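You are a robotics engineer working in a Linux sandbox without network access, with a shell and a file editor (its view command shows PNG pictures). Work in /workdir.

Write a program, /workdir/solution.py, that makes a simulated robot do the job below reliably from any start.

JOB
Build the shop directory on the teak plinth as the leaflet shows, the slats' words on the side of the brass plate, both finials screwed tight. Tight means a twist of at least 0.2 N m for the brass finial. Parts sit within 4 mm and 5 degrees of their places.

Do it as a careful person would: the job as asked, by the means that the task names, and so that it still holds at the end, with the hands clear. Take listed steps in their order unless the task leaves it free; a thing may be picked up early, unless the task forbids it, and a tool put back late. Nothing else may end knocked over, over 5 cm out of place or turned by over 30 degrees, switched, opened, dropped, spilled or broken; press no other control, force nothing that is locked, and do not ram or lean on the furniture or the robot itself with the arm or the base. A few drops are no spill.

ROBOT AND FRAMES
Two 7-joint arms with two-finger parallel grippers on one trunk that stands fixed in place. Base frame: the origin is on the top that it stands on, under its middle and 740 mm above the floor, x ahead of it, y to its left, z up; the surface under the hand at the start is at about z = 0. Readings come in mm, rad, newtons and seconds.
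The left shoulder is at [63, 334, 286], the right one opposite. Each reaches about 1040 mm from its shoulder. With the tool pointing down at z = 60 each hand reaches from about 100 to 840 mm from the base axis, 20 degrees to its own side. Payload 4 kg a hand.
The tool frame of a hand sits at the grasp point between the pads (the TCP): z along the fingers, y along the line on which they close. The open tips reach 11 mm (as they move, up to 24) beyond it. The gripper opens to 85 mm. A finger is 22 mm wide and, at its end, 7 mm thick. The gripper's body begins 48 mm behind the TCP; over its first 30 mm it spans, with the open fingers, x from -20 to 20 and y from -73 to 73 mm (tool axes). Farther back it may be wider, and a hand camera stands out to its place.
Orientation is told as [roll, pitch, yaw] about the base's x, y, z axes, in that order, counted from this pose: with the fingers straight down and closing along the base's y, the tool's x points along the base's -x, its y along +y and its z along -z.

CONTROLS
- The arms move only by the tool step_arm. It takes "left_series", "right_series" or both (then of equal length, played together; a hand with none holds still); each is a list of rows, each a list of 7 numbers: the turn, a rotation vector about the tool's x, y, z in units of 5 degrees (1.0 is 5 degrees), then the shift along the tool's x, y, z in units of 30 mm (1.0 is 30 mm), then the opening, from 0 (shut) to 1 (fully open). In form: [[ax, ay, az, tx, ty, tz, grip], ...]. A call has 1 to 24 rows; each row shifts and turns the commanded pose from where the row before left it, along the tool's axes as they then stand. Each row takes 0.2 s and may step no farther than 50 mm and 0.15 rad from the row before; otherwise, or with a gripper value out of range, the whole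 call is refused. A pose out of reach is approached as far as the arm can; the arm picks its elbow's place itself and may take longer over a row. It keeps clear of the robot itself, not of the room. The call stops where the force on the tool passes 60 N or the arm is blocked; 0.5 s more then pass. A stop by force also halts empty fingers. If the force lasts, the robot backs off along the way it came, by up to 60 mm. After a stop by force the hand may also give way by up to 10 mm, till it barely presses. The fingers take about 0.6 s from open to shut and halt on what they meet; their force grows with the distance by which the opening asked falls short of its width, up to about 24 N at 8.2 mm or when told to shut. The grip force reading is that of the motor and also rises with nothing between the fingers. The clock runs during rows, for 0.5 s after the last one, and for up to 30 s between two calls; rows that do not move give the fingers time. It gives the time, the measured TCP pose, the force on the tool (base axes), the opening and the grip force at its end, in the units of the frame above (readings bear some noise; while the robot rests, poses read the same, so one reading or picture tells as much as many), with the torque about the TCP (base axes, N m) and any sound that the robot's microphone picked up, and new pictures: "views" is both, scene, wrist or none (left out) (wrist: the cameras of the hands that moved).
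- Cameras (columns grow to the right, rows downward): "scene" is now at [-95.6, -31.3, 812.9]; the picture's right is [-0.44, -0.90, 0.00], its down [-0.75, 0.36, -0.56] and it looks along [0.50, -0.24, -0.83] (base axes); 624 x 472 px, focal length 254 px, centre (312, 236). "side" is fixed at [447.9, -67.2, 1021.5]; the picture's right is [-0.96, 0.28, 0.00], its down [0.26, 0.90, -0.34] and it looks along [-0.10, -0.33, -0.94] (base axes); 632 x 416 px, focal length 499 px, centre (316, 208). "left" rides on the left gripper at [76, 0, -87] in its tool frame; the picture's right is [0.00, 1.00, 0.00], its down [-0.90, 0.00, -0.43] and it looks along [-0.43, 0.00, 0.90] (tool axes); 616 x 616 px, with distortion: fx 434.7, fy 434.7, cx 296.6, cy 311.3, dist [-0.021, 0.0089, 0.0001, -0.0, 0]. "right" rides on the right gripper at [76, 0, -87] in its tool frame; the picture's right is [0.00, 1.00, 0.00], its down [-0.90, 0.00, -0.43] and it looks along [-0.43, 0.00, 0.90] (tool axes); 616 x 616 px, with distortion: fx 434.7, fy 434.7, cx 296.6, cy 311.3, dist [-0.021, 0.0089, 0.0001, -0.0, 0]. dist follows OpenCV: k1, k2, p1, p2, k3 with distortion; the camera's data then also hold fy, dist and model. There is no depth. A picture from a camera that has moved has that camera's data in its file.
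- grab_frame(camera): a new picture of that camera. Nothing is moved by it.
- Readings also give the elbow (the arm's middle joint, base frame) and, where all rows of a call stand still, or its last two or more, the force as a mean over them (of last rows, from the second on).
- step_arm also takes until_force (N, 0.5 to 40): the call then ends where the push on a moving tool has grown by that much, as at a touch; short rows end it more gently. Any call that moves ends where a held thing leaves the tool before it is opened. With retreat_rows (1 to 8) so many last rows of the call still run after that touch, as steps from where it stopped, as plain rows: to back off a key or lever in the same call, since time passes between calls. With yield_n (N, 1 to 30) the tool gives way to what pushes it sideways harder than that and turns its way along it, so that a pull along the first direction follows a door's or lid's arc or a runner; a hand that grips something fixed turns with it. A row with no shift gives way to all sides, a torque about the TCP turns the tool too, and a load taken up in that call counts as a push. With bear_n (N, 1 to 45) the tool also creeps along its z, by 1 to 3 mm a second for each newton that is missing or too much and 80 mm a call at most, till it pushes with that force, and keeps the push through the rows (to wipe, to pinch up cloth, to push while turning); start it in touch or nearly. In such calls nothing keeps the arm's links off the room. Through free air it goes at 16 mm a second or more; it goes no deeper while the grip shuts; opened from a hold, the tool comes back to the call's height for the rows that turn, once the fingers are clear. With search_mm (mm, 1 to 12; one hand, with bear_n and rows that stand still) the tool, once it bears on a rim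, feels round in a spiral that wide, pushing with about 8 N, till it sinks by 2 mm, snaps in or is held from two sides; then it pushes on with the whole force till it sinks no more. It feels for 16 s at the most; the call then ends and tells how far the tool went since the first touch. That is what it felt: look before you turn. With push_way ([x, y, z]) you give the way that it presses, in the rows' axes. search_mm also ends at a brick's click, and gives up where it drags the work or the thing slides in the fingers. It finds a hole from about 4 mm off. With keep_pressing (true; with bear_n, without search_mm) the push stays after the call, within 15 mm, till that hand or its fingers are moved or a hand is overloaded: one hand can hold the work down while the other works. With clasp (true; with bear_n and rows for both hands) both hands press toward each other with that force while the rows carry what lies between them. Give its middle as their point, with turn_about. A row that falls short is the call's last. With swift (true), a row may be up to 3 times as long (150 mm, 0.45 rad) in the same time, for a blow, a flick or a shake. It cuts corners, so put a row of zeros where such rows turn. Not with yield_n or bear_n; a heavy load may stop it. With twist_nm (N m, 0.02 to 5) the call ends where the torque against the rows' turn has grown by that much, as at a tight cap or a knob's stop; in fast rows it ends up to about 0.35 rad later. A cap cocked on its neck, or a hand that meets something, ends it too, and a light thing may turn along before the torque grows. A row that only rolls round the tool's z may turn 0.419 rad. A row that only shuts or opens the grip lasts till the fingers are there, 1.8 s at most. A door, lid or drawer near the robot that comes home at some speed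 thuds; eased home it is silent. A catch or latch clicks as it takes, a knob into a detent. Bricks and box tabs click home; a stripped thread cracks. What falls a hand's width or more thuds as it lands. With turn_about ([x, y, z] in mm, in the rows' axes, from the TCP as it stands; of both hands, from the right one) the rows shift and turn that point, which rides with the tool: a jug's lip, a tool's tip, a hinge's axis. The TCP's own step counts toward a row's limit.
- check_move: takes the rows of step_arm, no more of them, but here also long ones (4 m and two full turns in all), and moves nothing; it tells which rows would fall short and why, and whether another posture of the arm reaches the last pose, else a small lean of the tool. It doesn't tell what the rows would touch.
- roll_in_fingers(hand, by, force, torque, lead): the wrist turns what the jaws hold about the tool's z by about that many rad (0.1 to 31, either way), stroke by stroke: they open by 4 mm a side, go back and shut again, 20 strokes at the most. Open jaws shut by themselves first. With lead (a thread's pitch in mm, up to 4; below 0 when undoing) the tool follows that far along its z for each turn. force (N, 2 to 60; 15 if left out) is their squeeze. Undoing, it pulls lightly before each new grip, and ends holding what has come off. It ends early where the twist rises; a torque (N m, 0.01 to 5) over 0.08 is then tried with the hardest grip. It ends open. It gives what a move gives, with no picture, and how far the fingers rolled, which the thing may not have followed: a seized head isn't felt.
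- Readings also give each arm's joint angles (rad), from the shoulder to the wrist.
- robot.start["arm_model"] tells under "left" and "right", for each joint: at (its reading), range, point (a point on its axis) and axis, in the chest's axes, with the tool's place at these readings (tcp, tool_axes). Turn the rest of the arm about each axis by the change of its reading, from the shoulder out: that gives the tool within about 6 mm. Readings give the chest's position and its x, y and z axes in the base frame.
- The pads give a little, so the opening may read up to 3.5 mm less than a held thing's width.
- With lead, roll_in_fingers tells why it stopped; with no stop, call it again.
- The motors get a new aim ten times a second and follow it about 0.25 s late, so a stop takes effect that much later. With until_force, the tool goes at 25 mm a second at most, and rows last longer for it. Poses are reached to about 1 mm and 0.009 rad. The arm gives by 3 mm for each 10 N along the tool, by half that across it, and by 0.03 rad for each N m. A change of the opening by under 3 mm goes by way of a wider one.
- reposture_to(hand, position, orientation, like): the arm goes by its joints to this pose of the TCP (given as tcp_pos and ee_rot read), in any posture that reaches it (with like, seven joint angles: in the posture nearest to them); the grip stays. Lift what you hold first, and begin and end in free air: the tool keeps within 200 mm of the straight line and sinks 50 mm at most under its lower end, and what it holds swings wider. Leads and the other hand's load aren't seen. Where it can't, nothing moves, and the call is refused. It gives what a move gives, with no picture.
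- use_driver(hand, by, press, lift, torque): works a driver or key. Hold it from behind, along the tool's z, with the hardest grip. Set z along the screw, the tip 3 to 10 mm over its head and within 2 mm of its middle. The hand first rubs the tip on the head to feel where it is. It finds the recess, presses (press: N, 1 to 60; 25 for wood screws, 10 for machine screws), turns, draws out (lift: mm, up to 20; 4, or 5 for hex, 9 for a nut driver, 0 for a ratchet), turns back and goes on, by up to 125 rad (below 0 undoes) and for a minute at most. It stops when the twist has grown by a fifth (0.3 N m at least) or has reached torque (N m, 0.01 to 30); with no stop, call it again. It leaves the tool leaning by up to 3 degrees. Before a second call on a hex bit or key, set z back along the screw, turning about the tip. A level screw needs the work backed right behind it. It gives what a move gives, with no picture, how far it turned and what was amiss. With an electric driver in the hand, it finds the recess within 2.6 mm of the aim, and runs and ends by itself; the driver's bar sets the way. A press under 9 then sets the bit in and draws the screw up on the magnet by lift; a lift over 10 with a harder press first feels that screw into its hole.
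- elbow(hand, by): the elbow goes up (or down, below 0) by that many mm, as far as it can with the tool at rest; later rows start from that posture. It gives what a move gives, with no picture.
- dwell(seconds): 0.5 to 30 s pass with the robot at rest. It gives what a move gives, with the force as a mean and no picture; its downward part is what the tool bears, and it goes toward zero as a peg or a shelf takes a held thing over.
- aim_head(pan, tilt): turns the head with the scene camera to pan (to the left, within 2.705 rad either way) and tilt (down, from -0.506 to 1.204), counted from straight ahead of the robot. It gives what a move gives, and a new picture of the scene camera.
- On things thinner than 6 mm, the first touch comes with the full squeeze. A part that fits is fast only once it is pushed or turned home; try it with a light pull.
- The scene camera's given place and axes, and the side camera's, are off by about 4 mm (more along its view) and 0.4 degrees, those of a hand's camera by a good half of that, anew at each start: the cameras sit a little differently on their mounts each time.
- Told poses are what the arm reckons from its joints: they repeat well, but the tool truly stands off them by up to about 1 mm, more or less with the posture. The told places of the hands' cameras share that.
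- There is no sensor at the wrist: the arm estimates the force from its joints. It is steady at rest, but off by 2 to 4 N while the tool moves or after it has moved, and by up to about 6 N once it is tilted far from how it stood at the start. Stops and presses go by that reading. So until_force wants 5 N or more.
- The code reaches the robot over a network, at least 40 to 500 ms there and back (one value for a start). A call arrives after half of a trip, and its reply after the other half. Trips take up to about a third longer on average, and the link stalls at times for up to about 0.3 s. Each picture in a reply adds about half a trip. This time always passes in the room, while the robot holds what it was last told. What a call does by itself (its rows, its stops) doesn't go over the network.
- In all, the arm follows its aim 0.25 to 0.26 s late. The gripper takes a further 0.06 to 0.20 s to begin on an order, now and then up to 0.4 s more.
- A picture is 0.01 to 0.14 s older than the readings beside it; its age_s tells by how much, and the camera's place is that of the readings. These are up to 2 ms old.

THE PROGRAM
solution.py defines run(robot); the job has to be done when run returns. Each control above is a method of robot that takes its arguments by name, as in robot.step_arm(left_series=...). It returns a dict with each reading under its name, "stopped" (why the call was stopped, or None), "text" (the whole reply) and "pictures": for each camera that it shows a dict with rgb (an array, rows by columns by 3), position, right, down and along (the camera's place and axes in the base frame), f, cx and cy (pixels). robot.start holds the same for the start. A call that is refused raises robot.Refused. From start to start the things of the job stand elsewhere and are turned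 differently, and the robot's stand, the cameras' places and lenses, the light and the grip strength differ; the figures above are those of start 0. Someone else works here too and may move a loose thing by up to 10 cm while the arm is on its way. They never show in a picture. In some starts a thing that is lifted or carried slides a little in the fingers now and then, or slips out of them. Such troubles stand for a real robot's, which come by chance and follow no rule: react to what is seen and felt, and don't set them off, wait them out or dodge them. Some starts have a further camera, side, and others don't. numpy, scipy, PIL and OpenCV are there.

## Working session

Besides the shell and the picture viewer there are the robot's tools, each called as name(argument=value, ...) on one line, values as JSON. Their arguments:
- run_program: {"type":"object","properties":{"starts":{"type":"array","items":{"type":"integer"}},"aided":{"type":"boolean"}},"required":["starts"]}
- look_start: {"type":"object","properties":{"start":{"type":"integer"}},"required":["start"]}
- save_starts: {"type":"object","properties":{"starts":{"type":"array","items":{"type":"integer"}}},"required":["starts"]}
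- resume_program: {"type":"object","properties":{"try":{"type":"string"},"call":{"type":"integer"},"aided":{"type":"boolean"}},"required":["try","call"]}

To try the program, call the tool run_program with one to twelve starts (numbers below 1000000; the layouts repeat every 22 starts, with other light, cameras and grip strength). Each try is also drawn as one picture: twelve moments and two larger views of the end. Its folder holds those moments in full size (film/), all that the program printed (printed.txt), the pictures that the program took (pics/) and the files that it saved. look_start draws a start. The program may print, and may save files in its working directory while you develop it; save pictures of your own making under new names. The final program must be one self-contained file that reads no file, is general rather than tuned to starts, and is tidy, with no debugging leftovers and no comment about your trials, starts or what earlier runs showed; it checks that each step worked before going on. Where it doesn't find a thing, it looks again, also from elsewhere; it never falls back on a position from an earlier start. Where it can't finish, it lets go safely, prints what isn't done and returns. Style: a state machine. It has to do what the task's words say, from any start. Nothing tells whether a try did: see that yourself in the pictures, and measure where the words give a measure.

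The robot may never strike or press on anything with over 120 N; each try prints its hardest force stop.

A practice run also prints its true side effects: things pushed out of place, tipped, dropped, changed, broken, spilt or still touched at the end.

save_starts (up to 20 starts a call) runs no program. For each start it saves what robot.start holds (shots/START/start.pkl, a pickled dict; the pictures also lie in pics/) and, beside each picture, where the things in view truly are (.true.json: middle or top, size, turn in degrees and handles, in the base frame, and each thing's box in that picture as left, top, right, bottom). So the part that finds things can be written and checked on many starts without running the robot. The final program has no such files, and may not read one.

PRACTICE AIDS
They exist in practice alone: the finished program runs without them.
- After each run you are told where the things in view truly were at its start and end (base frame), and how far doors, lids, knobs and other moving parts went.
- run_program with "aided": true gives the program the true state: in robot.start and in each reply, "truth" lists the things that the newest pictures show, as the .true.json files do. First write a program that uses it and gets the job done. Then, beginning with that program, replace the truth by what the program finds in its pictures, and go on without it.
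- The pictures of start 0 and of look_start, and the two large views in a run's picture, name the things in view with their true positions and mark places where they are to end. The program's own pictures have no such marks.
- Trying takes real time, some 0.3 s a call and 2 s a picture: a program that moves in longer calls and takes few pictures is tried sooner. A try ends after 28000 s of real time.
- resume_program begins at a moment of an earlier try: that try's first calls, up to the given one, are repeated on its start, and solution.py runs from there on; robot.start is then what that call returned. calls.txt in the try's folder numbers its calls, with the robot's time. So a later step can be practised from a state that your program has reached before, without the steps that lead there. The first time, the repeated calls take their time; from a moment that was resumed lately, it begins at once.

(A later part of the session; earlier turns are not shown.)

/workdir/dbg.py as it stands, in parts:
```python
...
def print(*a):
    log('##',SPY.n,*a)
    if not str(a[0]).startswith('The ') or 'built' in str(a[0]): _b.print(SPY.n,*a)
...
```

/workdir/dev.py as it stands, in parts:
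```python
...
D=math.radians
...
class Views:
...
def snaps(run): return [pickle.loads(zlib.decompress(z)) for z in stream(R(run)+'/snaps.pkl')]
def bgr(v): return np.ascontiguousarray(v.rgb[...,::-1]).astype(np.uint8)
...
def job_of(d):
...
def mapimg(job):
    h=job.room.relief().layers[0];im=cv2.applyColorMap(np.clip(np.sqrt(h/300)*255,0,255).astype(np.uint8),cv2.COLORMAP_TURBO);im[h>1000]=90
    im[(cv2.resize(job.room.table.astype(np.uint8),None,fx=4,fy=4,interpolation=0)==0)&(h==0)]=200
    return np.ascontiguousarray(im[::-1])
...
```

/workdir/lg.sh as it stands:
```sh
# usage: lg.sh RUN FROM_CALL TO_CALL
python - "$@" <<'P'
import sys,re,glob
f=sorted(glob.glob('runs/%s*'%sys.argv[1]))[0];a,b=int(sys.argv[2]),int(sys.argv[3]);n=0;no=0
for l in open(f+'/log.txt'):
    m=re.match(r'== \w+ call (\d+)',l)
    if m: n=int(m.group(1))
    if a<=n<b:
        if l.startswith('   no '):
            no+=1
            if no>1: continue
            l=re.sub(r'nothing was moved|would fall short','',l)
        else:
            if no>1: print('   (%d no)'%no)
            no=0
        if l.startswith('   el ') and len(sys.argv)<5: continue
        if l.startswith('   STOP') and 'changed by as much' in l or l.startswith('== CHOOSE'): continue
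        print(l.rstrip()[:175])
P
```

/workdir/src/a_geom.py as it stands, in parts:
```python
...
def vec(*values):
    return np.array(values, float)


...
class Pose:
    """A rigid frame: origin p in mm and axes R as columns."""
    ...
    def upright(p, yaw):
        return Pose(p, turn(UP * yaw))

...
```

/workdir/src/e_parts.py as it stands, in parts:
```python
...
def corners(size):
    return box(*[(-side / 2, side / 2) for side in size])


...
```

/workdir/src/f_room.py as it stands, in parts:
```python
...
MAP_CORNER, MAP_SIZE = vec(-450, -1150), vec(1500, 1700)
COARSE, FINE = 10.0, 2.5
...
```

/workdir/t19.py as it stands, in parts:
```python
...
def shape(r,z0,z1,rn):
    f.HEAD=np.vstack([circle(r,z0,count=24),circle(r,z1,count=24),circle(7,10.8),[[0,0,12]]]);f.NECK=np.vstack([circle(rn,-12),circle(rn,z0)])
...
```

```bash
cd /workdir && sh lg.sh 028_start229 541 556 x | cut -c1-170 | grep -v "out of reach"; sh lg.sh 028_start229 581 600 x | cut -c1-170 | grep -v "out of reach" ; cat > t64.py <<'E'
from dev import *
V=Views('028_start229');last=None
for i,d in enumerate(V.d):
    t=[t for t in d['truth'] if 'leaflet' in t['name']]
    if t and (t[0]['centre'],t[0]['yaw'])!=last: last=(t[0]['centre'],t[0]['yaw']);print(i,d['n'],t[0])
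    elif t and i>70 and i<92: print('  seen',i,d['n'])
d=[d for d in snaps('028_start229') if d['n']<=541][-1];job=job_of(d);im=mapimg(job)
def px(p): return (int((p[0]-MAP_CORNER[0])/FINE),int(im.shape[0]-(p[1]-MAP_CORNER[1])/FINE))
t=[t for t in V.d[0]['truth']+V.d[3]['truth'] if 'leaflet' in t['name']][0]
P=Pose.upright(t['centre'],D(t['yaw']));c=P@corners(vec(*t['size']))[[0,2,6,4]]
cv2.polylines(im,[np.array([px(p) for p in c])],True,(255,255,255),1)
cv2.imwrite('tmp/m.png',np.hstack([cv2.resize(im[100:560,130:550],None,fx=2,fy=2,interpolation=0),cv2.resize(bgr(V[82]),(920,920))]))
E
python t64.py
```

```text
== FIT call 541 t=979 cpu=25 red slat
  pick right red slat grasp [36.  0. 23.] lean0
   el 542 step right tcp [325.  98. 144.] roll-0 elbow [ 180. -151.  647.] swivel -1 [58. 31. -1. 98.  0. 43.  0.]
   el 544 step right tcp [369. 101.  96.] roll-78 elbow [182. -70. 593.] swivel 13 [ 66.  43.  20.  86. -17.  54. -64.]
   el 545 repo right tcp [369. 100.  96.] roll-77 elbow [ 227. -104.  599.] swivel -0 [ 55.  42.   1.  86.  -1.  52. -76.]
   view 82 call 546 right [369.4 100.3  96.4] lean0 roll-77
   el 547 step right tcp [370. 101.  96.] roll-77 elbow [ 227. -103.  598.] swivel -0 [ 55.  42.   1.  86.  -1.  52. -76.]
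   el 548 step right tcp [369. 101.  66.] roll-78 elbow [235. -92. 585.] swivel -0 [ 55.  45.   1.  87.  -1.  48. -76.]
   el 549 step right tcp [369. 101.  35.] roll-78 elbow [244. -79. 570.] swivel -0 [ 55.  48.   1.  88.  -1.  44. -76.]
   push 549 [369.1 101.1  35.1] short -0.9 F [-1.8 -1.3  0.9]
   el 550 step right tcp [369. 101.  35.] roll-77 elbow [244. -80. 570.] swivel -0 [ 55.  47.   1.  88.  -1.  44. -76.]
   el 551 step right tcp [369. 101.  76.] roll-78 elbow [232. -95. 590.] swivel -0 [ 55.  44.   1.  87.  -1.  49. -76.]
  picked 551 6.0
   el 554 step right tcp [ 426. -242.  358.] roll-33 elbow [ 121. -313.  702.] swivel 1 [ 20.   8.   8.  88.  -1.  84. -30.]
   el 556 step right tcp [ 350. -372.  264.] roll-9 elbow [  68. -335.  707.] swivel 0 [  7.   1.  16. 114.  -0.  65.  -7.]
   view 83 call 557 right [ 350.3 -372.1  263.5] lean0 roll-9
   load share 0.94 d [0.1 0.  0.8] [ 0.  -0.6 -0.1]
   frame d [-0.1  0.3  0. ]
   el 558 step right tcp [ 351. -372.  242.] roll-9 elbow [  61. -335.  707.] swivel -0 [  7.  -0.  15. 120.   1.  57.  -8.]
   el 559 step right tcp [ 350. -372.  223.] roll-9 elbow [  94. -332.  705.] swivel 1 [  6.   4.  16. 119.  -1.  57.  -6.]
   el 560 step right tcp [ 350. -372.  210.] roll-9 elbow [ 102. -331.  705.] swivel 2 [  6.   5.  16. 121.  -2.  55.  -5.]
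   push 560 [ 349.9 -371.9  210.4] short -0.2 F [-1.1 -0.7  1.2]
   el 561 step right tcp [ 350. -372.  178.] roll-8 elbow [ 125. -330.  702.] swivel 2 [  5.   9.  15. 125.  -3.  47.  -4.]
   push 561 [ 350.  -372.2  177.7] short 1.5 F [-1.2  0.   6.9]
   el 562 step right tcp [ 350. -372.  178.] roll-8 elbow [ 124. -330.  702.] swivel 2 [  5.   8.  15. 125.  -3.  47.  -4.]
   el 563 step right tcp [ 350. -372.  270.] roll-9 elbow [  68. -335.  707.] swivel 0 [  6.   1.  15. 113.  -0.  67.  -7.]
== REGRASP call 581 t=1055 cpu=26 black slat
  pick right black slat grasp [ 0.   0.  20.7] lean0
   el 584 step right tcp [210. -21. 152.] roll0 elbow [ 110. -250.  696.] swivel -1 [ 61.  13.  -3. 126.   1.  33.  -0.]
   el 586 step right tcp [216.  -3. 102.] roll76 elbow [ 186. -190.  662.] swivel -10 [ 50.  27. -19. 119.  14.  37.  62.]
   el 587 repo right tcp [216.  -2. 102.] roll76 elbow [ 139. -170.  667.] swivel -0 [ 65.  25.   2. 119.  -1.  36.  78.]
   view 88 call 588 right [215.9  -2.2 101.9] lean0 roll76
   el 589 step right tcp [216.  -2. 102.] roll76 elbow [ 139. -170.  667.] swivel -0 [ 65.  25.   1. 119.  -1.  36.  78.]
   el 590 step right tcp [216.  -2.  72.] roll76 elbow [ 152. -146.  653.] swivel -0 [ 65.  29.   1. 121.  -1.  30.  78.]
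   el 591 step right tcp [216.  -3.  41.] roll76 elbow [ 164. -123.  637.] swivel -1 [ 65.  33.   1. 122.  -1.  25.  77.]
   push 591 [216.2  -2.9  41.4] short -0.3 F [-0.8 -0.2  2. ]
   el 592 step right tcp [216.  -3.  42.] roll76 elbow [ 164. -123.  637.] swivel -1 [ 65.  33.   1. 122.  -1.  25.  77.]
   el 593 step right tcp [216.  -2.  83.] roll76 elbow [ 149. -156.  658.] swivel -1 [ 64.  28.   0. 120.  -0.  32.  77.]
  picked 593 6.0
  put right [335. 115.  13.] y-90.0 t0.0 +z lean0
   el 595 step right tcp [334. 115.  55.] roll31 elbow [181. -55. 580.] swivel 10 [ 67.  45.  15.  90. -15.  47.  44.]
   STOP 595 stopped in row 15 (right hand): the held thing left the tool; the commanded pose is now th
## 595 Trouble: the black slat slipped out of the fingers.
== RECOVER call 595 t=1076 cpu=27 black slat
   el 596 step left tcp [159. 220. 470.] roll0 elbow [-36. 444. 679.] swivel -1 [ 48. -21.   0.  92.   0. 109.   2.]
   el 597 step right tcp [334. 115.  55.] roll31 elbow [181. -55. 580.] swivel 10 [ 67.  45.  15.  90. -15.  47.  44.]
== FIND_PLINTH call 597 t=1079 cpu=27 black slat
   el 598 step right tcp [334. 115.  55.] roll31 elbow [181. -55. 580.] swivel 10 [ 67.  45.  15.  90. -15.  47.  44.]
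   el 599 repo right tcp [334. 114.  55.] roll31 elbow [224. -82. 584.] swivel -2 [58. 45. -1. 89.  1. 46. 31.]
   el 602 step right tcp [ 425. -227.  334.] roll-18 elbow [ 143. -284.  696.] swivel 6 [ 32.  13.  23.  88.  -6.  84. -12.]
   el 604 step right tcp [ 295. -430.  235.] roll-74 elbow [  51. -339.  706.] swivel -2 [ 11.  -2.  44. 123.  -8.  61. -69.]
   el 605 repo right tcp [ 296. -430.  235.] roll-74 elbow [  54. -335.  707.] swivel -1 [ -6.  -1.  27. 123.  -9.  61. -69.]
   view 89 call 606 right [ 295.5 -429.6  235.1] lean9 roll-74
   el 607 repo right tcp [ 296. -430.  235.] roll-74 elbow [  54. -335.  707.] swivel -1 [ -6.  -1.  27. 123.  -9.  61. -69.]
   el 610 step right tcp [ 314. -328.  235.] roll33 elbow [  85. -330.  706.] swivel 0 [ 12.   3.   5. 118.   5.  66.  32.]
   el 612 step right tcp [ 335. -295.  235.] roll57 elbow [  92. -327.  705.] swivel -0 [ 15.   4.  -0. 117.   9.  63.  54.]
   view 90 call 613 right [ 335.  -295.3  234.8] lean9 roll57
  fit plinth [ 315.4 -363.    19.5] y-16.0 t0.0 +z m0.74 from [ 315.5 -362.8   19.5] y-16.1 t0.0 +z TRUE d[ 0.4  0.  -0.5] y-16 t0
0 4 {'name': 'directory leaflet', 'centre': [498.0, -162.0, 133.0], 'size': [420.0, 193.0, 265.0], 'yaw': -40.0, 'tilt': 0, 'foot_top_z': [0.0, 265.0]}
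  seen 75 489
  seen 76 496
  seen 77 501
  seen 79 510
  seen 80 532
  seen 81 539
  seen 82 546
83 557 {'name': 'directory leaflet', 'centre': [494.0, -166.0, 133.0], 'size': [420.0, 193.0, 265.0], 'yaw': -39.0, 'tilt': 0, 'foot_top_z': [0.0, 265.0]}
  seen 84 569
  seen 85 572
  seen 86 576
  seen 87 580
  seen 88 588
89 606 {'name': 'directory leaflet', 'centre': [490.0, -170.0, 133.0], 'size': [420.0, 193.0, 265.0], 'yaw': -37.0, 'tilt': 0, 'foot_top_z': [0.0, 265.0]}
  seen 90 613
  seen 91 620
```

View /workdir/tmp/m.png

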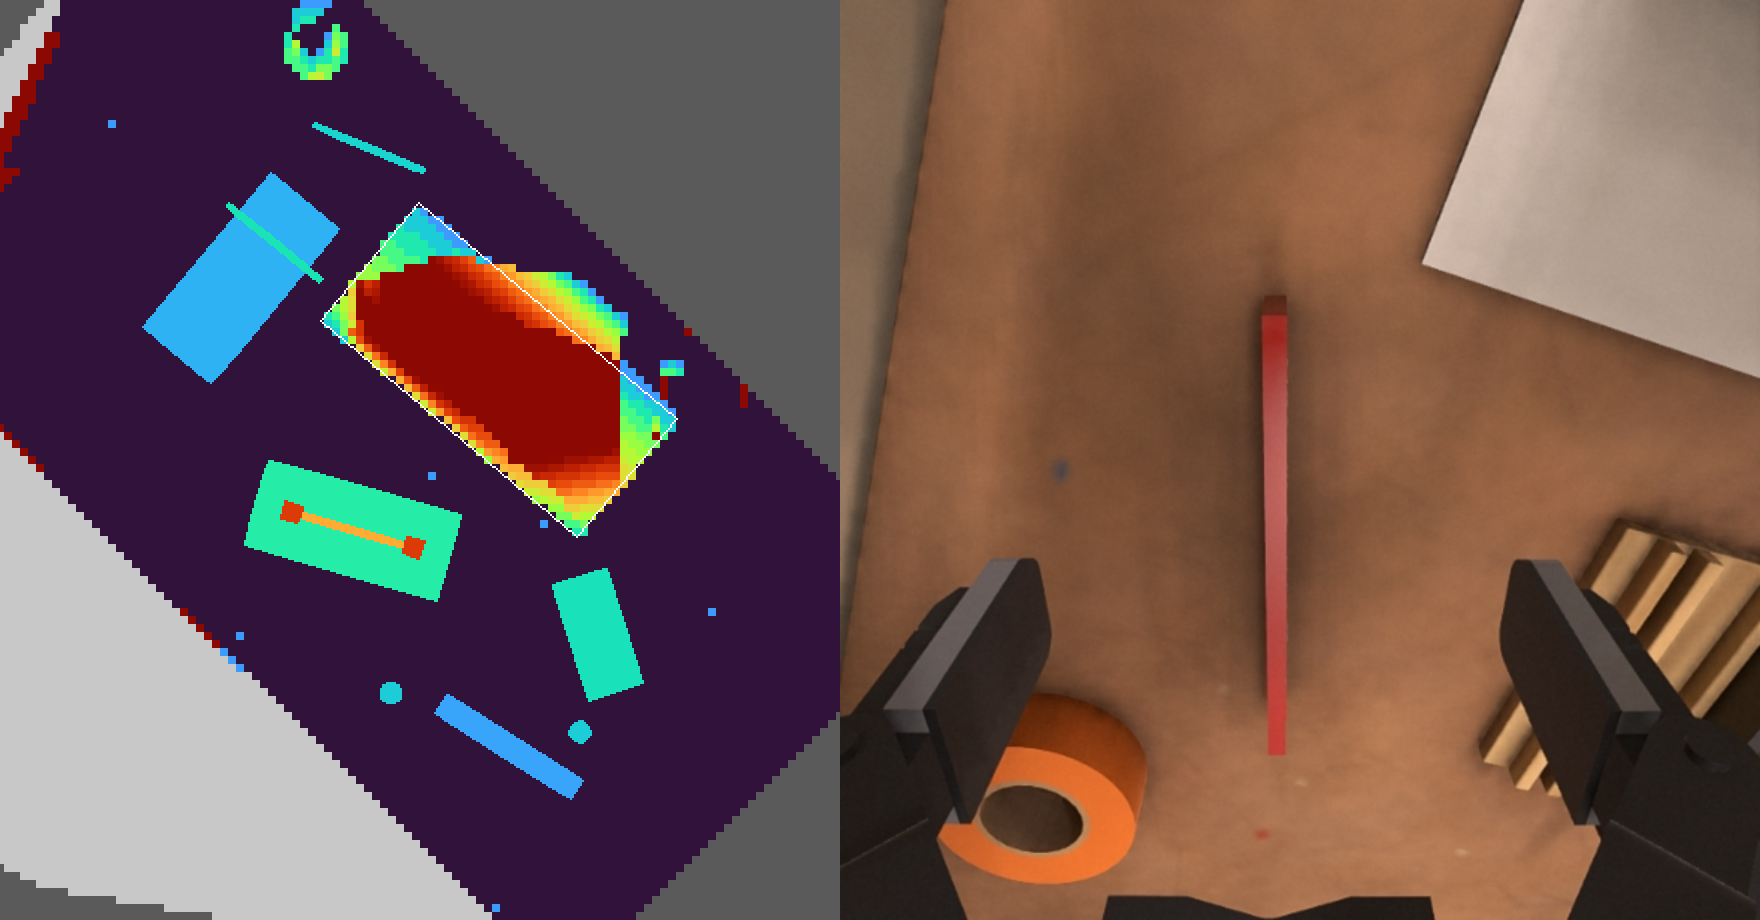

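```bash
cd /workdir && wc -l src/*.py dbg.py && cat src/f_room.py
```

```text
   145 src/a_geom.py
   242 src/b_view.py
    81 src/c_hand.py
   122 src/d_find.py
   494 src/e_parts.py
   112 src/f_room.py
   329 src/g_arm.py
   465 src/h_work.py
   327 src/i_job.py
   122 dbg.py
  2439 total


# ---------------------------------------------------------------- the map of the table

MAP_CORNER, MAP_SIZE = vec(-450, -1150), vec(1500, 1700)
COARSE, FINE = 10.0, 2.5
UNSEEN, WALL = 290.0, 2000.0
FEET = [vec(0, 0, 0), vec(60, 330, 0), vec(60, -330, 0)]


def cells(points, cell):
    """The row and the column of the map's cell under each point."""
    index = np.clip(((points[..., :2] - MAP_CORNER) / cell).astype(int), 0, (MAP_SIZE / cell - 1).astype(int))
    return index[..., 1], index[..., 0]


def footprint(points, cell):
    """Which cells of the map lie under the convex hull of the points."""
    mask = np.zeros((MAP_SIZE / cell).astype(int)[::-1], np.uint8)
    return cv2.fillConvexPoly(mask, cv2.convexHull(np.stack(cells(points, cell)[::-1], 1).astype(np.int32)), 1) > 0


def grown(image, margin, cell):
    side = 2 * round(margin / cell) + 1
    return cv2.dilate(image.astype(np.float32), cv2.getStructuringElement(cv2.MORPH_ELLIPSE, (side, side)))


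class Relief:
    """The height of what stands at each place."""

    def __init__(self, heights):
        self.layers = {0: heights}

    def at(self, points, margin=0):
        if margin not in self.layers:
            self.layers[margin] = grown(self.layers[0], margin, FINE)
        return self.layers[margin][cells(points, FINE)]

    def gap(self, points, margin):
        """How far the points stay above all that is within a margin of them."""
        return float((points[:, 2] - self.at(points, margin)).min())

    def hand_gap(self, tool, opening):
        """The same for a hand at work, whose fingers may come closer to things than the rest of it."""
        points = hand_points(round(opening))
        fingers, points = points[:, 2] > -30, tool @ points
        return min(self.gap(points[fingers], 2.5), self.gap(points[~fingers], 12.5) - 5)

    def in_sight(self, point, eye):
        return self.gap(point + np.linspace(0.15, 1, 40)[:, None] * (eye - point), 5) > 0


class Room:
    """The known things, and a bound on the height of all else, from wherever the bare table showed."""

    def __init__(self, things):
        self.things = things
        xs, ys = (np.arange(COARSE / 2, size, COARSE) + corner for size, corner in zip(MAP_SIZE, MAP_CORNER))
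        self.grid = np.stack(np.meshgrid(xs, ys, [0]), -1)[:, :, 0]
        self.bound = np.full(self.grid.shape[:2], UNSEEN, np.float32)
        self.feet = np.min([np.linalg.norm(self.grid - foot, axis=2) for foot in FEET], 0) < 75
        self.claims = {}
        self.table = self.air = np.ones_like(self.feet)

    def absorb(self, view):
        bare = (cv2.blur(view.maps["bare"] * view.free, (7, 7)) > 0.75).astype(np.float32)
        for z in np.arange(0, UNSEEN, 12):
            seen = view.sample(bare, view.project(self.grid + UP * z)) > 0.5
            self.bound[seen] = np.minimum(self.bound[seen], z)

    def outline_table(self):
        """Takes the table to end where its bare top does, and a wall to rise there, except by the right arm."""
        bare = cv2.morphologyEx((self.bound == 0).astype(np.uint8), cv2.MORPH_OPEN, np.ones((3, 3), np.uint8))
        _, labels = cv2.connectedComponents(grown(bare, 30, COARSE).astype(np.uint8))
        top = np.vstack([self.grid[(labels == np.bincount(labels[bare > 0]).argmax()) & (bare > 0)], FEET])
        self.table = footprint(top, COARSE)
        self.air = footprint(np.vstack([top, FEET[1] + circle(80, 0), FEET[2] + circle(490, 0, count=24)]), COARSE)

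    def explain(self, thing):
        """Lets the thing's own shape stand for whatever hid the table around it."""
        self.claims[thing.name] = grown(footprint(thing.pose @ thing.bulk, COARSE), 30, COARSE) > 0

    def vacate(self, thing):
        """Notes that the thing has been taken from its place."""
        self.bound[self.claims.pop(thing.name, [])] = 0

    def relief(self, without=()):
        hidden = self.table & ~np.any([grown(self.feet, 60, COARSE) > 0, *self.claims.values()], 0)
        coarse = np.where(self.air, self.bound * hidden, WALL).astype(np.float32)
        heights = cv2.resize(coarse, None, fx=COARSE / FINE, fy=COARSE / FINE, interpolation=cv2.INTER_NEAREST)
        for thing in self.things:
            if thing.pose is not None and thing not in without:
                points = thing.pose @ thing.bulk
                under = footprint(points, FINE)
                heights[under] = np.maximum(heights[under], points[:, 2].max())
        return Relief(heights)

    def could_rest(self, relief, places, floor):
        """Where a thing could have its middle when its underside is at that height."""
        open_top = self.table & ~self.feet & (grown(self.bound == 0, 70, COARSE) > 0)
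        return open_top[cells(places, COARSE)] & (relief.at(places, 5) >= floor - 3)

    def taken(self, thing, pose):
        """Whether another thing of the same colour is known to be there."""
        return any(other is not thing and other.pose is not None and other.colour == thing.colour
                   and other.contains(pose.p) for other in self.things)

    def open_spots(self, relief):
        """Places on the free table, each with its distance from the nearest thing or edge."""
        free = self.table & ~self.feet & (relief.at(self.grid, 5) == 0)
        space = cv2.distanceTransform(free.astype(np.uint8), cv2.DIST_L2, 5)[::3, ::3] * COARSE
        return list(zip(self.grid[::3, ::3][space >= 30], space[space >= 30]))
```

```bash
cd /workdir && cat src/g_arm.py
```

```text
# ---------------------------------------------------------------- the arms

UPPER_ARM, FOREARM, TOOL_LENGTH = 420.8, 314.4, 309.5
CRUISE_GAP, LINK_RADIUS = 28.0, 48.0
HOP_LIFTS = (0, 20, 45, 80, 125, 180, 250, 330)
AHEAD = {"left": -1.0, "right": -0.5}
TRUNK = np.vstack([np.linspace(FEET[0], (-140, 0, 760), 26),
                   *(np.linspace(foot, foot + UP * 300, 11) for foot in FEET[1:])])


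class Trouble(Exception):
    """A step did not go as it should."""


def waypoints(poses, stride, twist):
    """The poses of the rows that lead through the given ones, easing in and out and slowing at corners."""
    marks, knots = [0.0], [poses[0]]
    for before, here, after in zip(poses, poses[1:], [*poses[2:], poses[-1]]):
        come, go = here.p - before.p, after.p - here.p
        corner = angle_between(come, go) if min(norm(come), norm(go)) > 0.5 else 0.0
        marks.append(marks[-1] + max(norm(come) / stride, before.angle_to(here) / twist) + 1e-6)
        marks.append(marks[-1] + corner * (corner > 0.5) + 1e-6)
        knots += [here, here]
    count = math.ceil(marks[-1])
    speeds = np.ones(count) if count < 3 else vec(0.33, 0.67, *np.ones(count - 2), 0.67, 0.33)
    places = np.interp(np.cumsum(speeds) / speeds.sum() * marks[-1], marks, range(len(marks)))
    return [knots[int(place)].toward(knots[math.ceil(place)], place % 1) for place in places]


class Arm:
    """One arm: where it is, where it was last told to be (aim), and what it holds."""

    def __init__(self, robot, side):
        self.robot, self.side = robot, side
        self.shoulder = np.array(robot.start["arm_model"][side]["point"][1]) + robot.start["chest position"]
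        self.signs = vec(-1, 1, 1, 1, 1, 1, 1) * np.resize([1 if side == "left" else -1, 1], 7)
        self.neighbours = TRUNK
        self.mount = self.table_hue = None
        self.grip = 1.0
        self.load = self.held = self.held_opening = None
        self.read(robot.start)
        self.aim = self.pose

    def read(self, reply):
        def value(name):
            return np.array(reply[f"{self.side}_{name}"], float)

        self.pose = Pose(value("tcp_pos"), Rotation.from_euler("xyz", value("ee_rot")).as_matrix() @ TOOL_DOWN)
        self.opening, self.joints, self.elbow = float(value("grip_width")), value("joint angles"), value("elbow")
        if self.load:
            self.load.pose = self.pose @ self.held
            if self.opening < 0.4 * self.held_opening or "left the tool" in (reply["stopped"] or ""):
                lost, self.load, self.aim = self.load, None, self.pose
                lost.pose = Pose(at_height(lost.pose.p, 15), lost.pose.R)
                raise Trouble(f"the {lost.name} slipped out of the fingers")
        return reply["stopped"]

    # Its shape

    def wrist(self, pose):
        return pose.backed(TOOL_LENGTH).p

    def high_elbow(self, pose):
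        """Where the elbow is at a pose when it stands straight over the line from shoulder to wrist."""
        line = self.wrist(pose) - self.shoulder
        along = min(UPPER_ARM, (line @ line + UPPER_ARM ** 2 - FOREARM ** 2) / (2 * norm(line)))
        over = unit(UP * (line @ line) - line * line[2])
        return self.shoulder + along * unit(line) + math.sqrt(UPPER_ARM ** 2 - along ** 2) * over

    def forearm(self, pose):
        return np.linspace(self.high_elbow(pose), self.wrist(pose), 9)

    def bearing(self, pose):
        return AHEAD[self.side] + wrap(heading(self.wrist(pose) - self.shoulder) - AHEAD[self.side])

    def roll(self, pose):
        """The wrist's roll at a pose: 0 with the camera turned away from the shoulder."""
        return wrap(heading(pose.R[:, 1]) + math.pi / 2 - self.bearing(pose))

    def reaches(self, pose, spare=0.0):
        """Whether the joints allow a pose with the elbow up; spare (0 to 1) asks for some room to spare."""
        line = self.wrist(pose) - self.shoulder
        return (250 + 15 * spare < norm(line) < 731 - 20 * spare and norm(line[:2]) > 90
                and angle_between(self.wrist(pose) - self.high_elbow(pose), pose.R[:, 2]) < 2.0
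                and abs(self.roll(pose)) < 2.85 - 0.25 * spare)

    def leeway(self, pose):
        """How far the hand and the forearm stay from the rest of the robot."""
        return min(cdist(pose @ hand_points(85), self.neighbours).min(),
                   cdist(self.forearm(pose), self.neighbours).min() - LINK_RADIUS) - LINK_RADIUS

    def posture(self, pose, near=None):
        """The joint angles for a pose with the elbow high, and the wrist least twisted or nearest to other angles."""
        elbow, bearing = self.high_elbow(pose), self.bearing(pose)
        upper, lower = (math.atan2(link @ direction(bearing), link[2])
                        for link in (elbow - self.shoulder, self.wrist(pose) - elbow))
        forearm = turn(UP * bearing) @ turn([0, lower, 0])
        a, b, c = Rotation.from_matrix(forearm.T @ pose.R @ HALF_TURN).as_euler("ZYZ")
        return min((wrap(self.signs * [bearing, upper, 0, lower - upper, *wrist])
                    for wrist in ((a, b, c), (a + math.pi, -b, c + math.pi))),
                   key=lambda q: abs(q[4]) + 2 * (abs(q[6]) > 2.95) if near is None else norm(q - near))

    def pose_at(self, joints):
        """The tool's pose at given joint angles."""
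        pose = Pose(self.shoulder)
        for index, (angle, link) in enumerate(zip(self.signs * joints, (0, 0, UPPER_ARM, 0, FOREARM, 0, TOOL_LENGTH))):
            pose = pose @ Pose(UP * link, turn(angle * (np.eye(3)[1] if index % 2 else UP)))
        return pose @ Pose(R=HALF_TURN)

    def plain(self, pose):
        """Whether the wrist is bent well forward at a pose, so that straight moves near it cannot flip it."""
        twist, bend = self.posture(pose)[4:6]
        return bend * math.cos(twist) > 0.2 and abs(twist) < 1.0

    def reposture(self, pose, like):
        """Goes to a pose by the joints. Returns whether the robot saw a way."""
        try:
            stopped = self.read(self.robot.reposture_to(
                hand=self.side, position=pose.p.tolist(), like=like.tolist(),
                orientation=Rotation.from_matrix(pose.R @ TOOL_DOWN).as_euler("xyz").tolist()))
        except self.robot.Refused:
            return False
        self.aim = self.pose if stopped else pose
        if stopped:
            raise Trouble(f"the {self.side} arm did not get where it should ({stopped})")
        return True

    def straighten(self, clear):
        """Brings the elbow back over the arm, from where it wanders; with the hand clear, the shoulder's twist too."""
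        if norm(self.elbow - self.high_elbow(self.pose)) > 75:
            with contextlib.suppress(self.robot.Refused):
                self.read(self.robot.elbow(hand=self.side, by=400))
        drift = self.posture(self.pose, self.joints) - self.joints
        if clear and 0.25 < abs(drift[2]) < 1.3:
            self.reposture(self.aim, self.joints + drift * min(1, 0.6 / abs(drift).max()))

    # Its ways

    def swing(self, start, goal, count, bulge=0.0, rise=0.0):
        """Poses on a way round the shoulder, with the hand turning the way that its last joint allows."""
        sweep = self.bearing(goal) - self.bearing(start)
        yaw = sweep + self.roll(goal) - self.roll(start)
        rest = rotvec_of(turn(-UP * yaw) @ goal.R @ start.R.T)
        first, last = (norm((self.wrist(pose) - self.shoulder)[:2]) for pose in (start, goal))
        poses = []
        for t in np.linspace(0, 1, count):
            arch = math.sin(math.pi * t)
            wrist = ((1 - t) * first + t * last + arch * bulge) * direction(self.bearing(start) + t * sweep)
            tool = Pose(self.shoulder + wrist, turn(UP * yaw * t) @ turn(t * rest) @ start.R).backed(-TOOL_LENGTH)
            poses.append(Pose(at_height(tool.p, (1 - t) * start.p[2] + t * goal.p[2] + arch * rise), tool.R))
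        return poses

    def outline(self):
        """Points on the hand and on its load, in the tool's frame."""
        return np.vstack([hand_points(round(self.opening)), *([self.held @ self.load.bulk] if self.load else [])])

    def routes(self, goal, relief):
        """Ways to the goal that rise once, just enough to clear all things; the least cramped come first."""
        points, routes = self.outline(), []
        for bulge, rise in ((0, 0), (70, 0), (0, 90), (70, 90), (-70, 0)):
            poses = self.swing(self.aim, goal, 41, bulge, rise)
            lifts = maximum_filter1d([max(0.0, CRUISE_GAP - relief.gap(pose @ points, 17.5)) for pose in poses], 3)
            needs = lifts + [pose.p[2] for pose in poses]
            levels = np.minimum(np.maximum.accumulate(needs), np.maximum.accumulate(needs[::-1])[::-1])
            poses = [Pose(at_height(pose.p, z), pose.R) for pose, z in zip(poses, levels)]
            if levels.max() < 600:
                cramped = sum(not self.reaches(pose) or self.leeway(pose) < 30 for pose in poses[2::4])
                routes.append((cramped, [*poses, goal]))
        return [route for _, route in sorted(routes, key=lambda entry: entry[0])]

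    def hop_ends(self, goal, relief):
        """The lowest poses over the hand and over the goal between which the joints can turn evenly, or None."""
        points, here = self.outline(), self.posture(self.aim, self.joints)

        def clear(pose):
            return relief.gap(pose @ points, 25) > CRUISE_GAP and self.leeway(pose) > min(15, self.leeway(self.aim))

        starts, ends = ([pose for pose in (base.shifted(UP * lift) for lift in HOP_LIFTS)
                         if clear(pose) and (pose.p[2] == base.p[2] or self.reaches(pose))] for base in (self.aim, goal))
        for start, end in sorted(itertools.product(starts, ends), key=lambda pair: pair[0].p[2] + pair[1].p[2]):
            way = np.linspace(self.joints + self.posture(start, here) - here, self.posture(end), 30)
            if all(clear(self.pose_at(joints)) for joints in way[1:-1]):
                return start, end
        return None

    def rows(self, poses):
        steps = [a.inverse() @ b for a, b in zip([self.aim, *poses], poses)]
        return [np.round([*rotvec_of(step.R) / math.radians(5), *step.p / 30, self.grip], 6).tolist() for step in steps]

    def allows(self, poses):
        """Whether the arm can go through the poses, by its own judgement."""
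        try:
            reply = self.robot.check_move(**{f"{self.side}_series": self.rows(poses)})
        except self.robot.Refused:
            return False
        return "would fall short" not in reply["text"]

    def allows_tour(self, *stations):
        """The same for swings from station to station, each a list of poses that it goes straight through."""
        poses = [self.aim]
        for station in stations:
            poses += self.swing(poses[-1], station[0], 5)[1:] + station[1:]
        return self.allows(poses[1:])

    # Its moves

    def follow(self, poses, settle=0, **options):
        """Goes through the poses, rests for settle rows, and returns why it was stopped, or None."""
        rows = self.rows(poses) + [[0.0] * 6 + [self.grip]] * settle
        for first in range(0, len(rows), 24):
            stopped = self.read(self.robot.step_arm(**{f"{self.side}_series": rows[first:first + 24]}, **options))
            if stopped:
                self.aim = self.pose
                return stopped
        self.aim = poses[-1] if poses else self.aim
        return None

    def push(self, goal, force=None, stride=4.0):
        """A slow straight move that may end in touch with something. Returns how far it fell short along the way."""
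        start = self.aim
        self.follow(waypoints([start, goal], stride, 0.03), 1, **({"until_force": force} if force else {}))
        return float((goal.p - self.pose.p) @ unit(goal.p - start.p))

    def glide(self, poses, **options):
        """Goes through the poses in free air and checks that it got there."""
        stopped = self.follow(poses, 1, **options)
        miss = self.aim.inverse() @ self.pose
        self.aim = self.aim.toward(self.pose, 1.0 if norm(miss.p) > 1.5 else 0.3)
        if stopped or norm(miss.p) > 12 or miss.angle_to(Pose()) > 0.1:
            raise Trouble(f"the {self.side} arm did not get where it should ({stopped or 'it fell short'})")

    def move(self, *poses, stride=25.0, **options):
        self.glide(waypoints([self.aim, *poses], stride, 0.12), **options)

    def cruise(self, route):
        """Follows a route, a call at a time, for as long as the arm allows it. Returns whether it got to the end."""
        poses = waypoints([self.aim, *route], 30 if self.load else 40, 0.12)
        legs = [poses[first:first + 23] for first in range(0, len(poses), 23)]
        if len(legs) > 1 and not self.allows([*route[:-1:4], route[-1]]):
            return False
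        for leg in legs:
            if not self.allows(leg):
                return False
            self.glide(leg)
        return True

    def hop(self, goal, relief):
        """Goes up, across by the joints and down to the goal, ending in the plain posture. Returns whether it could.

        Unlike straight moves, this neither swings the elbow out nor flips the shoulder or the wrist.
        """
        for _ in range(3):
            start, end = self.hop_ends(goal, relief) or (None, None)
            if start is None:
                return False
            if start.p[2] > self.aim.p[2]:
                self.move(start)
                continue
            target = self.posture(end)
            stages = np.linspace(self.joints, target, 2 + int(abs(target - self.joints)[:6].max() / 1.2))[1:-1]
            if not (all(self.reposture(self.pose_at(joints), joints) for joints in stages)
                    and self.reposture(end, target)):
                return False
            if end.p[2] > goal.p[2]:
                self.move(goal)
            return True
        return False

    def steer(self, goal, point):
        """A move that is corrected until a point in the tool's frame stands over where it should."""
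        self.move(goal, stride=8)
        for _ in range(2):
            miss = at_height(goal @ point - self.pose @ point, 0)
            if norm(miss) > 0.3:
                self.move(self.aim.shifted(miss))

    def roll_to(self, goal):
        """Turns the hand on the spot, the way that its last joint allows."""
        angles = np.linspace(self.roll(self.aim) - self.roll(goal), 0, 15)
        self.glide([goal.turned(UP * angle, goal.p) for angle in angles])

    def rise_to(self, z, stride=8.0):
        self.move(Pose(at_height(self.aim.p, z), self.aim.R), stride=stride)

    # Its hand and its camera

    def set_opening(self, width):
        grip = float(np.clip(width / FULL_OPENING, 0, 1))
        if grip != self.grip or abs(width - self.opening) > 3:
            self.grip = grip
            self.follow([], 1)

    def close_on(self, part, grasp):
        """Shuts the fingers and checks that they hold something as wide as the part."""
        self.set_opening(0)
        if not max(1.5, part.width(grasp) - 4.5) < self.opening < part.width(grasp) + 3:
            self.set_opening(self.opening + 14)
            raise Trouble(f"the fingers did not get hold of the {part.name}")
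        off = (part.pose @ grasp).inverse() @ self.pose.p
        self.load, self.held, self.held_opening = part, (grasp @ Pose(off * [1, 0, 1])).inverse(), self.opening

    def let_go(self, spare=14.0):
        self.load = None
        self.set_opening(self.opening + spare)

    def roll_screw(self, by, torque, lead):
        """Screws on what is between the fingers, and leaves them open. Returns why it ended early, or None."""
        stopped = self.read(self.robot.roll_in_fingers(hand=self.side, by=by, force=15, torque=torque, lead=lead))
        self.aim, self.grip = self.pose, self.opening / FULL_OPENING
        return stopped

    def carrying(self, pose):
        """The tool's pose that brings the load to a pose."""
        return pose @ self.held.inverse()

    def picture(self):
        return self.robot.grab_frame(camera=self.side)["pictures"][self.side]

    def calibrate(self, pictures):
        """Learns the camera's place and colours from pictures taken over the table with the hand open."""
        self.mount = next(filter(None, map(find_mount, pictures)), None)
        if self.mount is None:
            raise Trouble(f"the {self.side} camera does not show its fingers clearly")
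        self.table_hue = find_table_hue(pictures, self.mount)

    def look(self, picture=None):
        return View(picture or self.picture(), self.mount, self.opening, self.table_hue)
```

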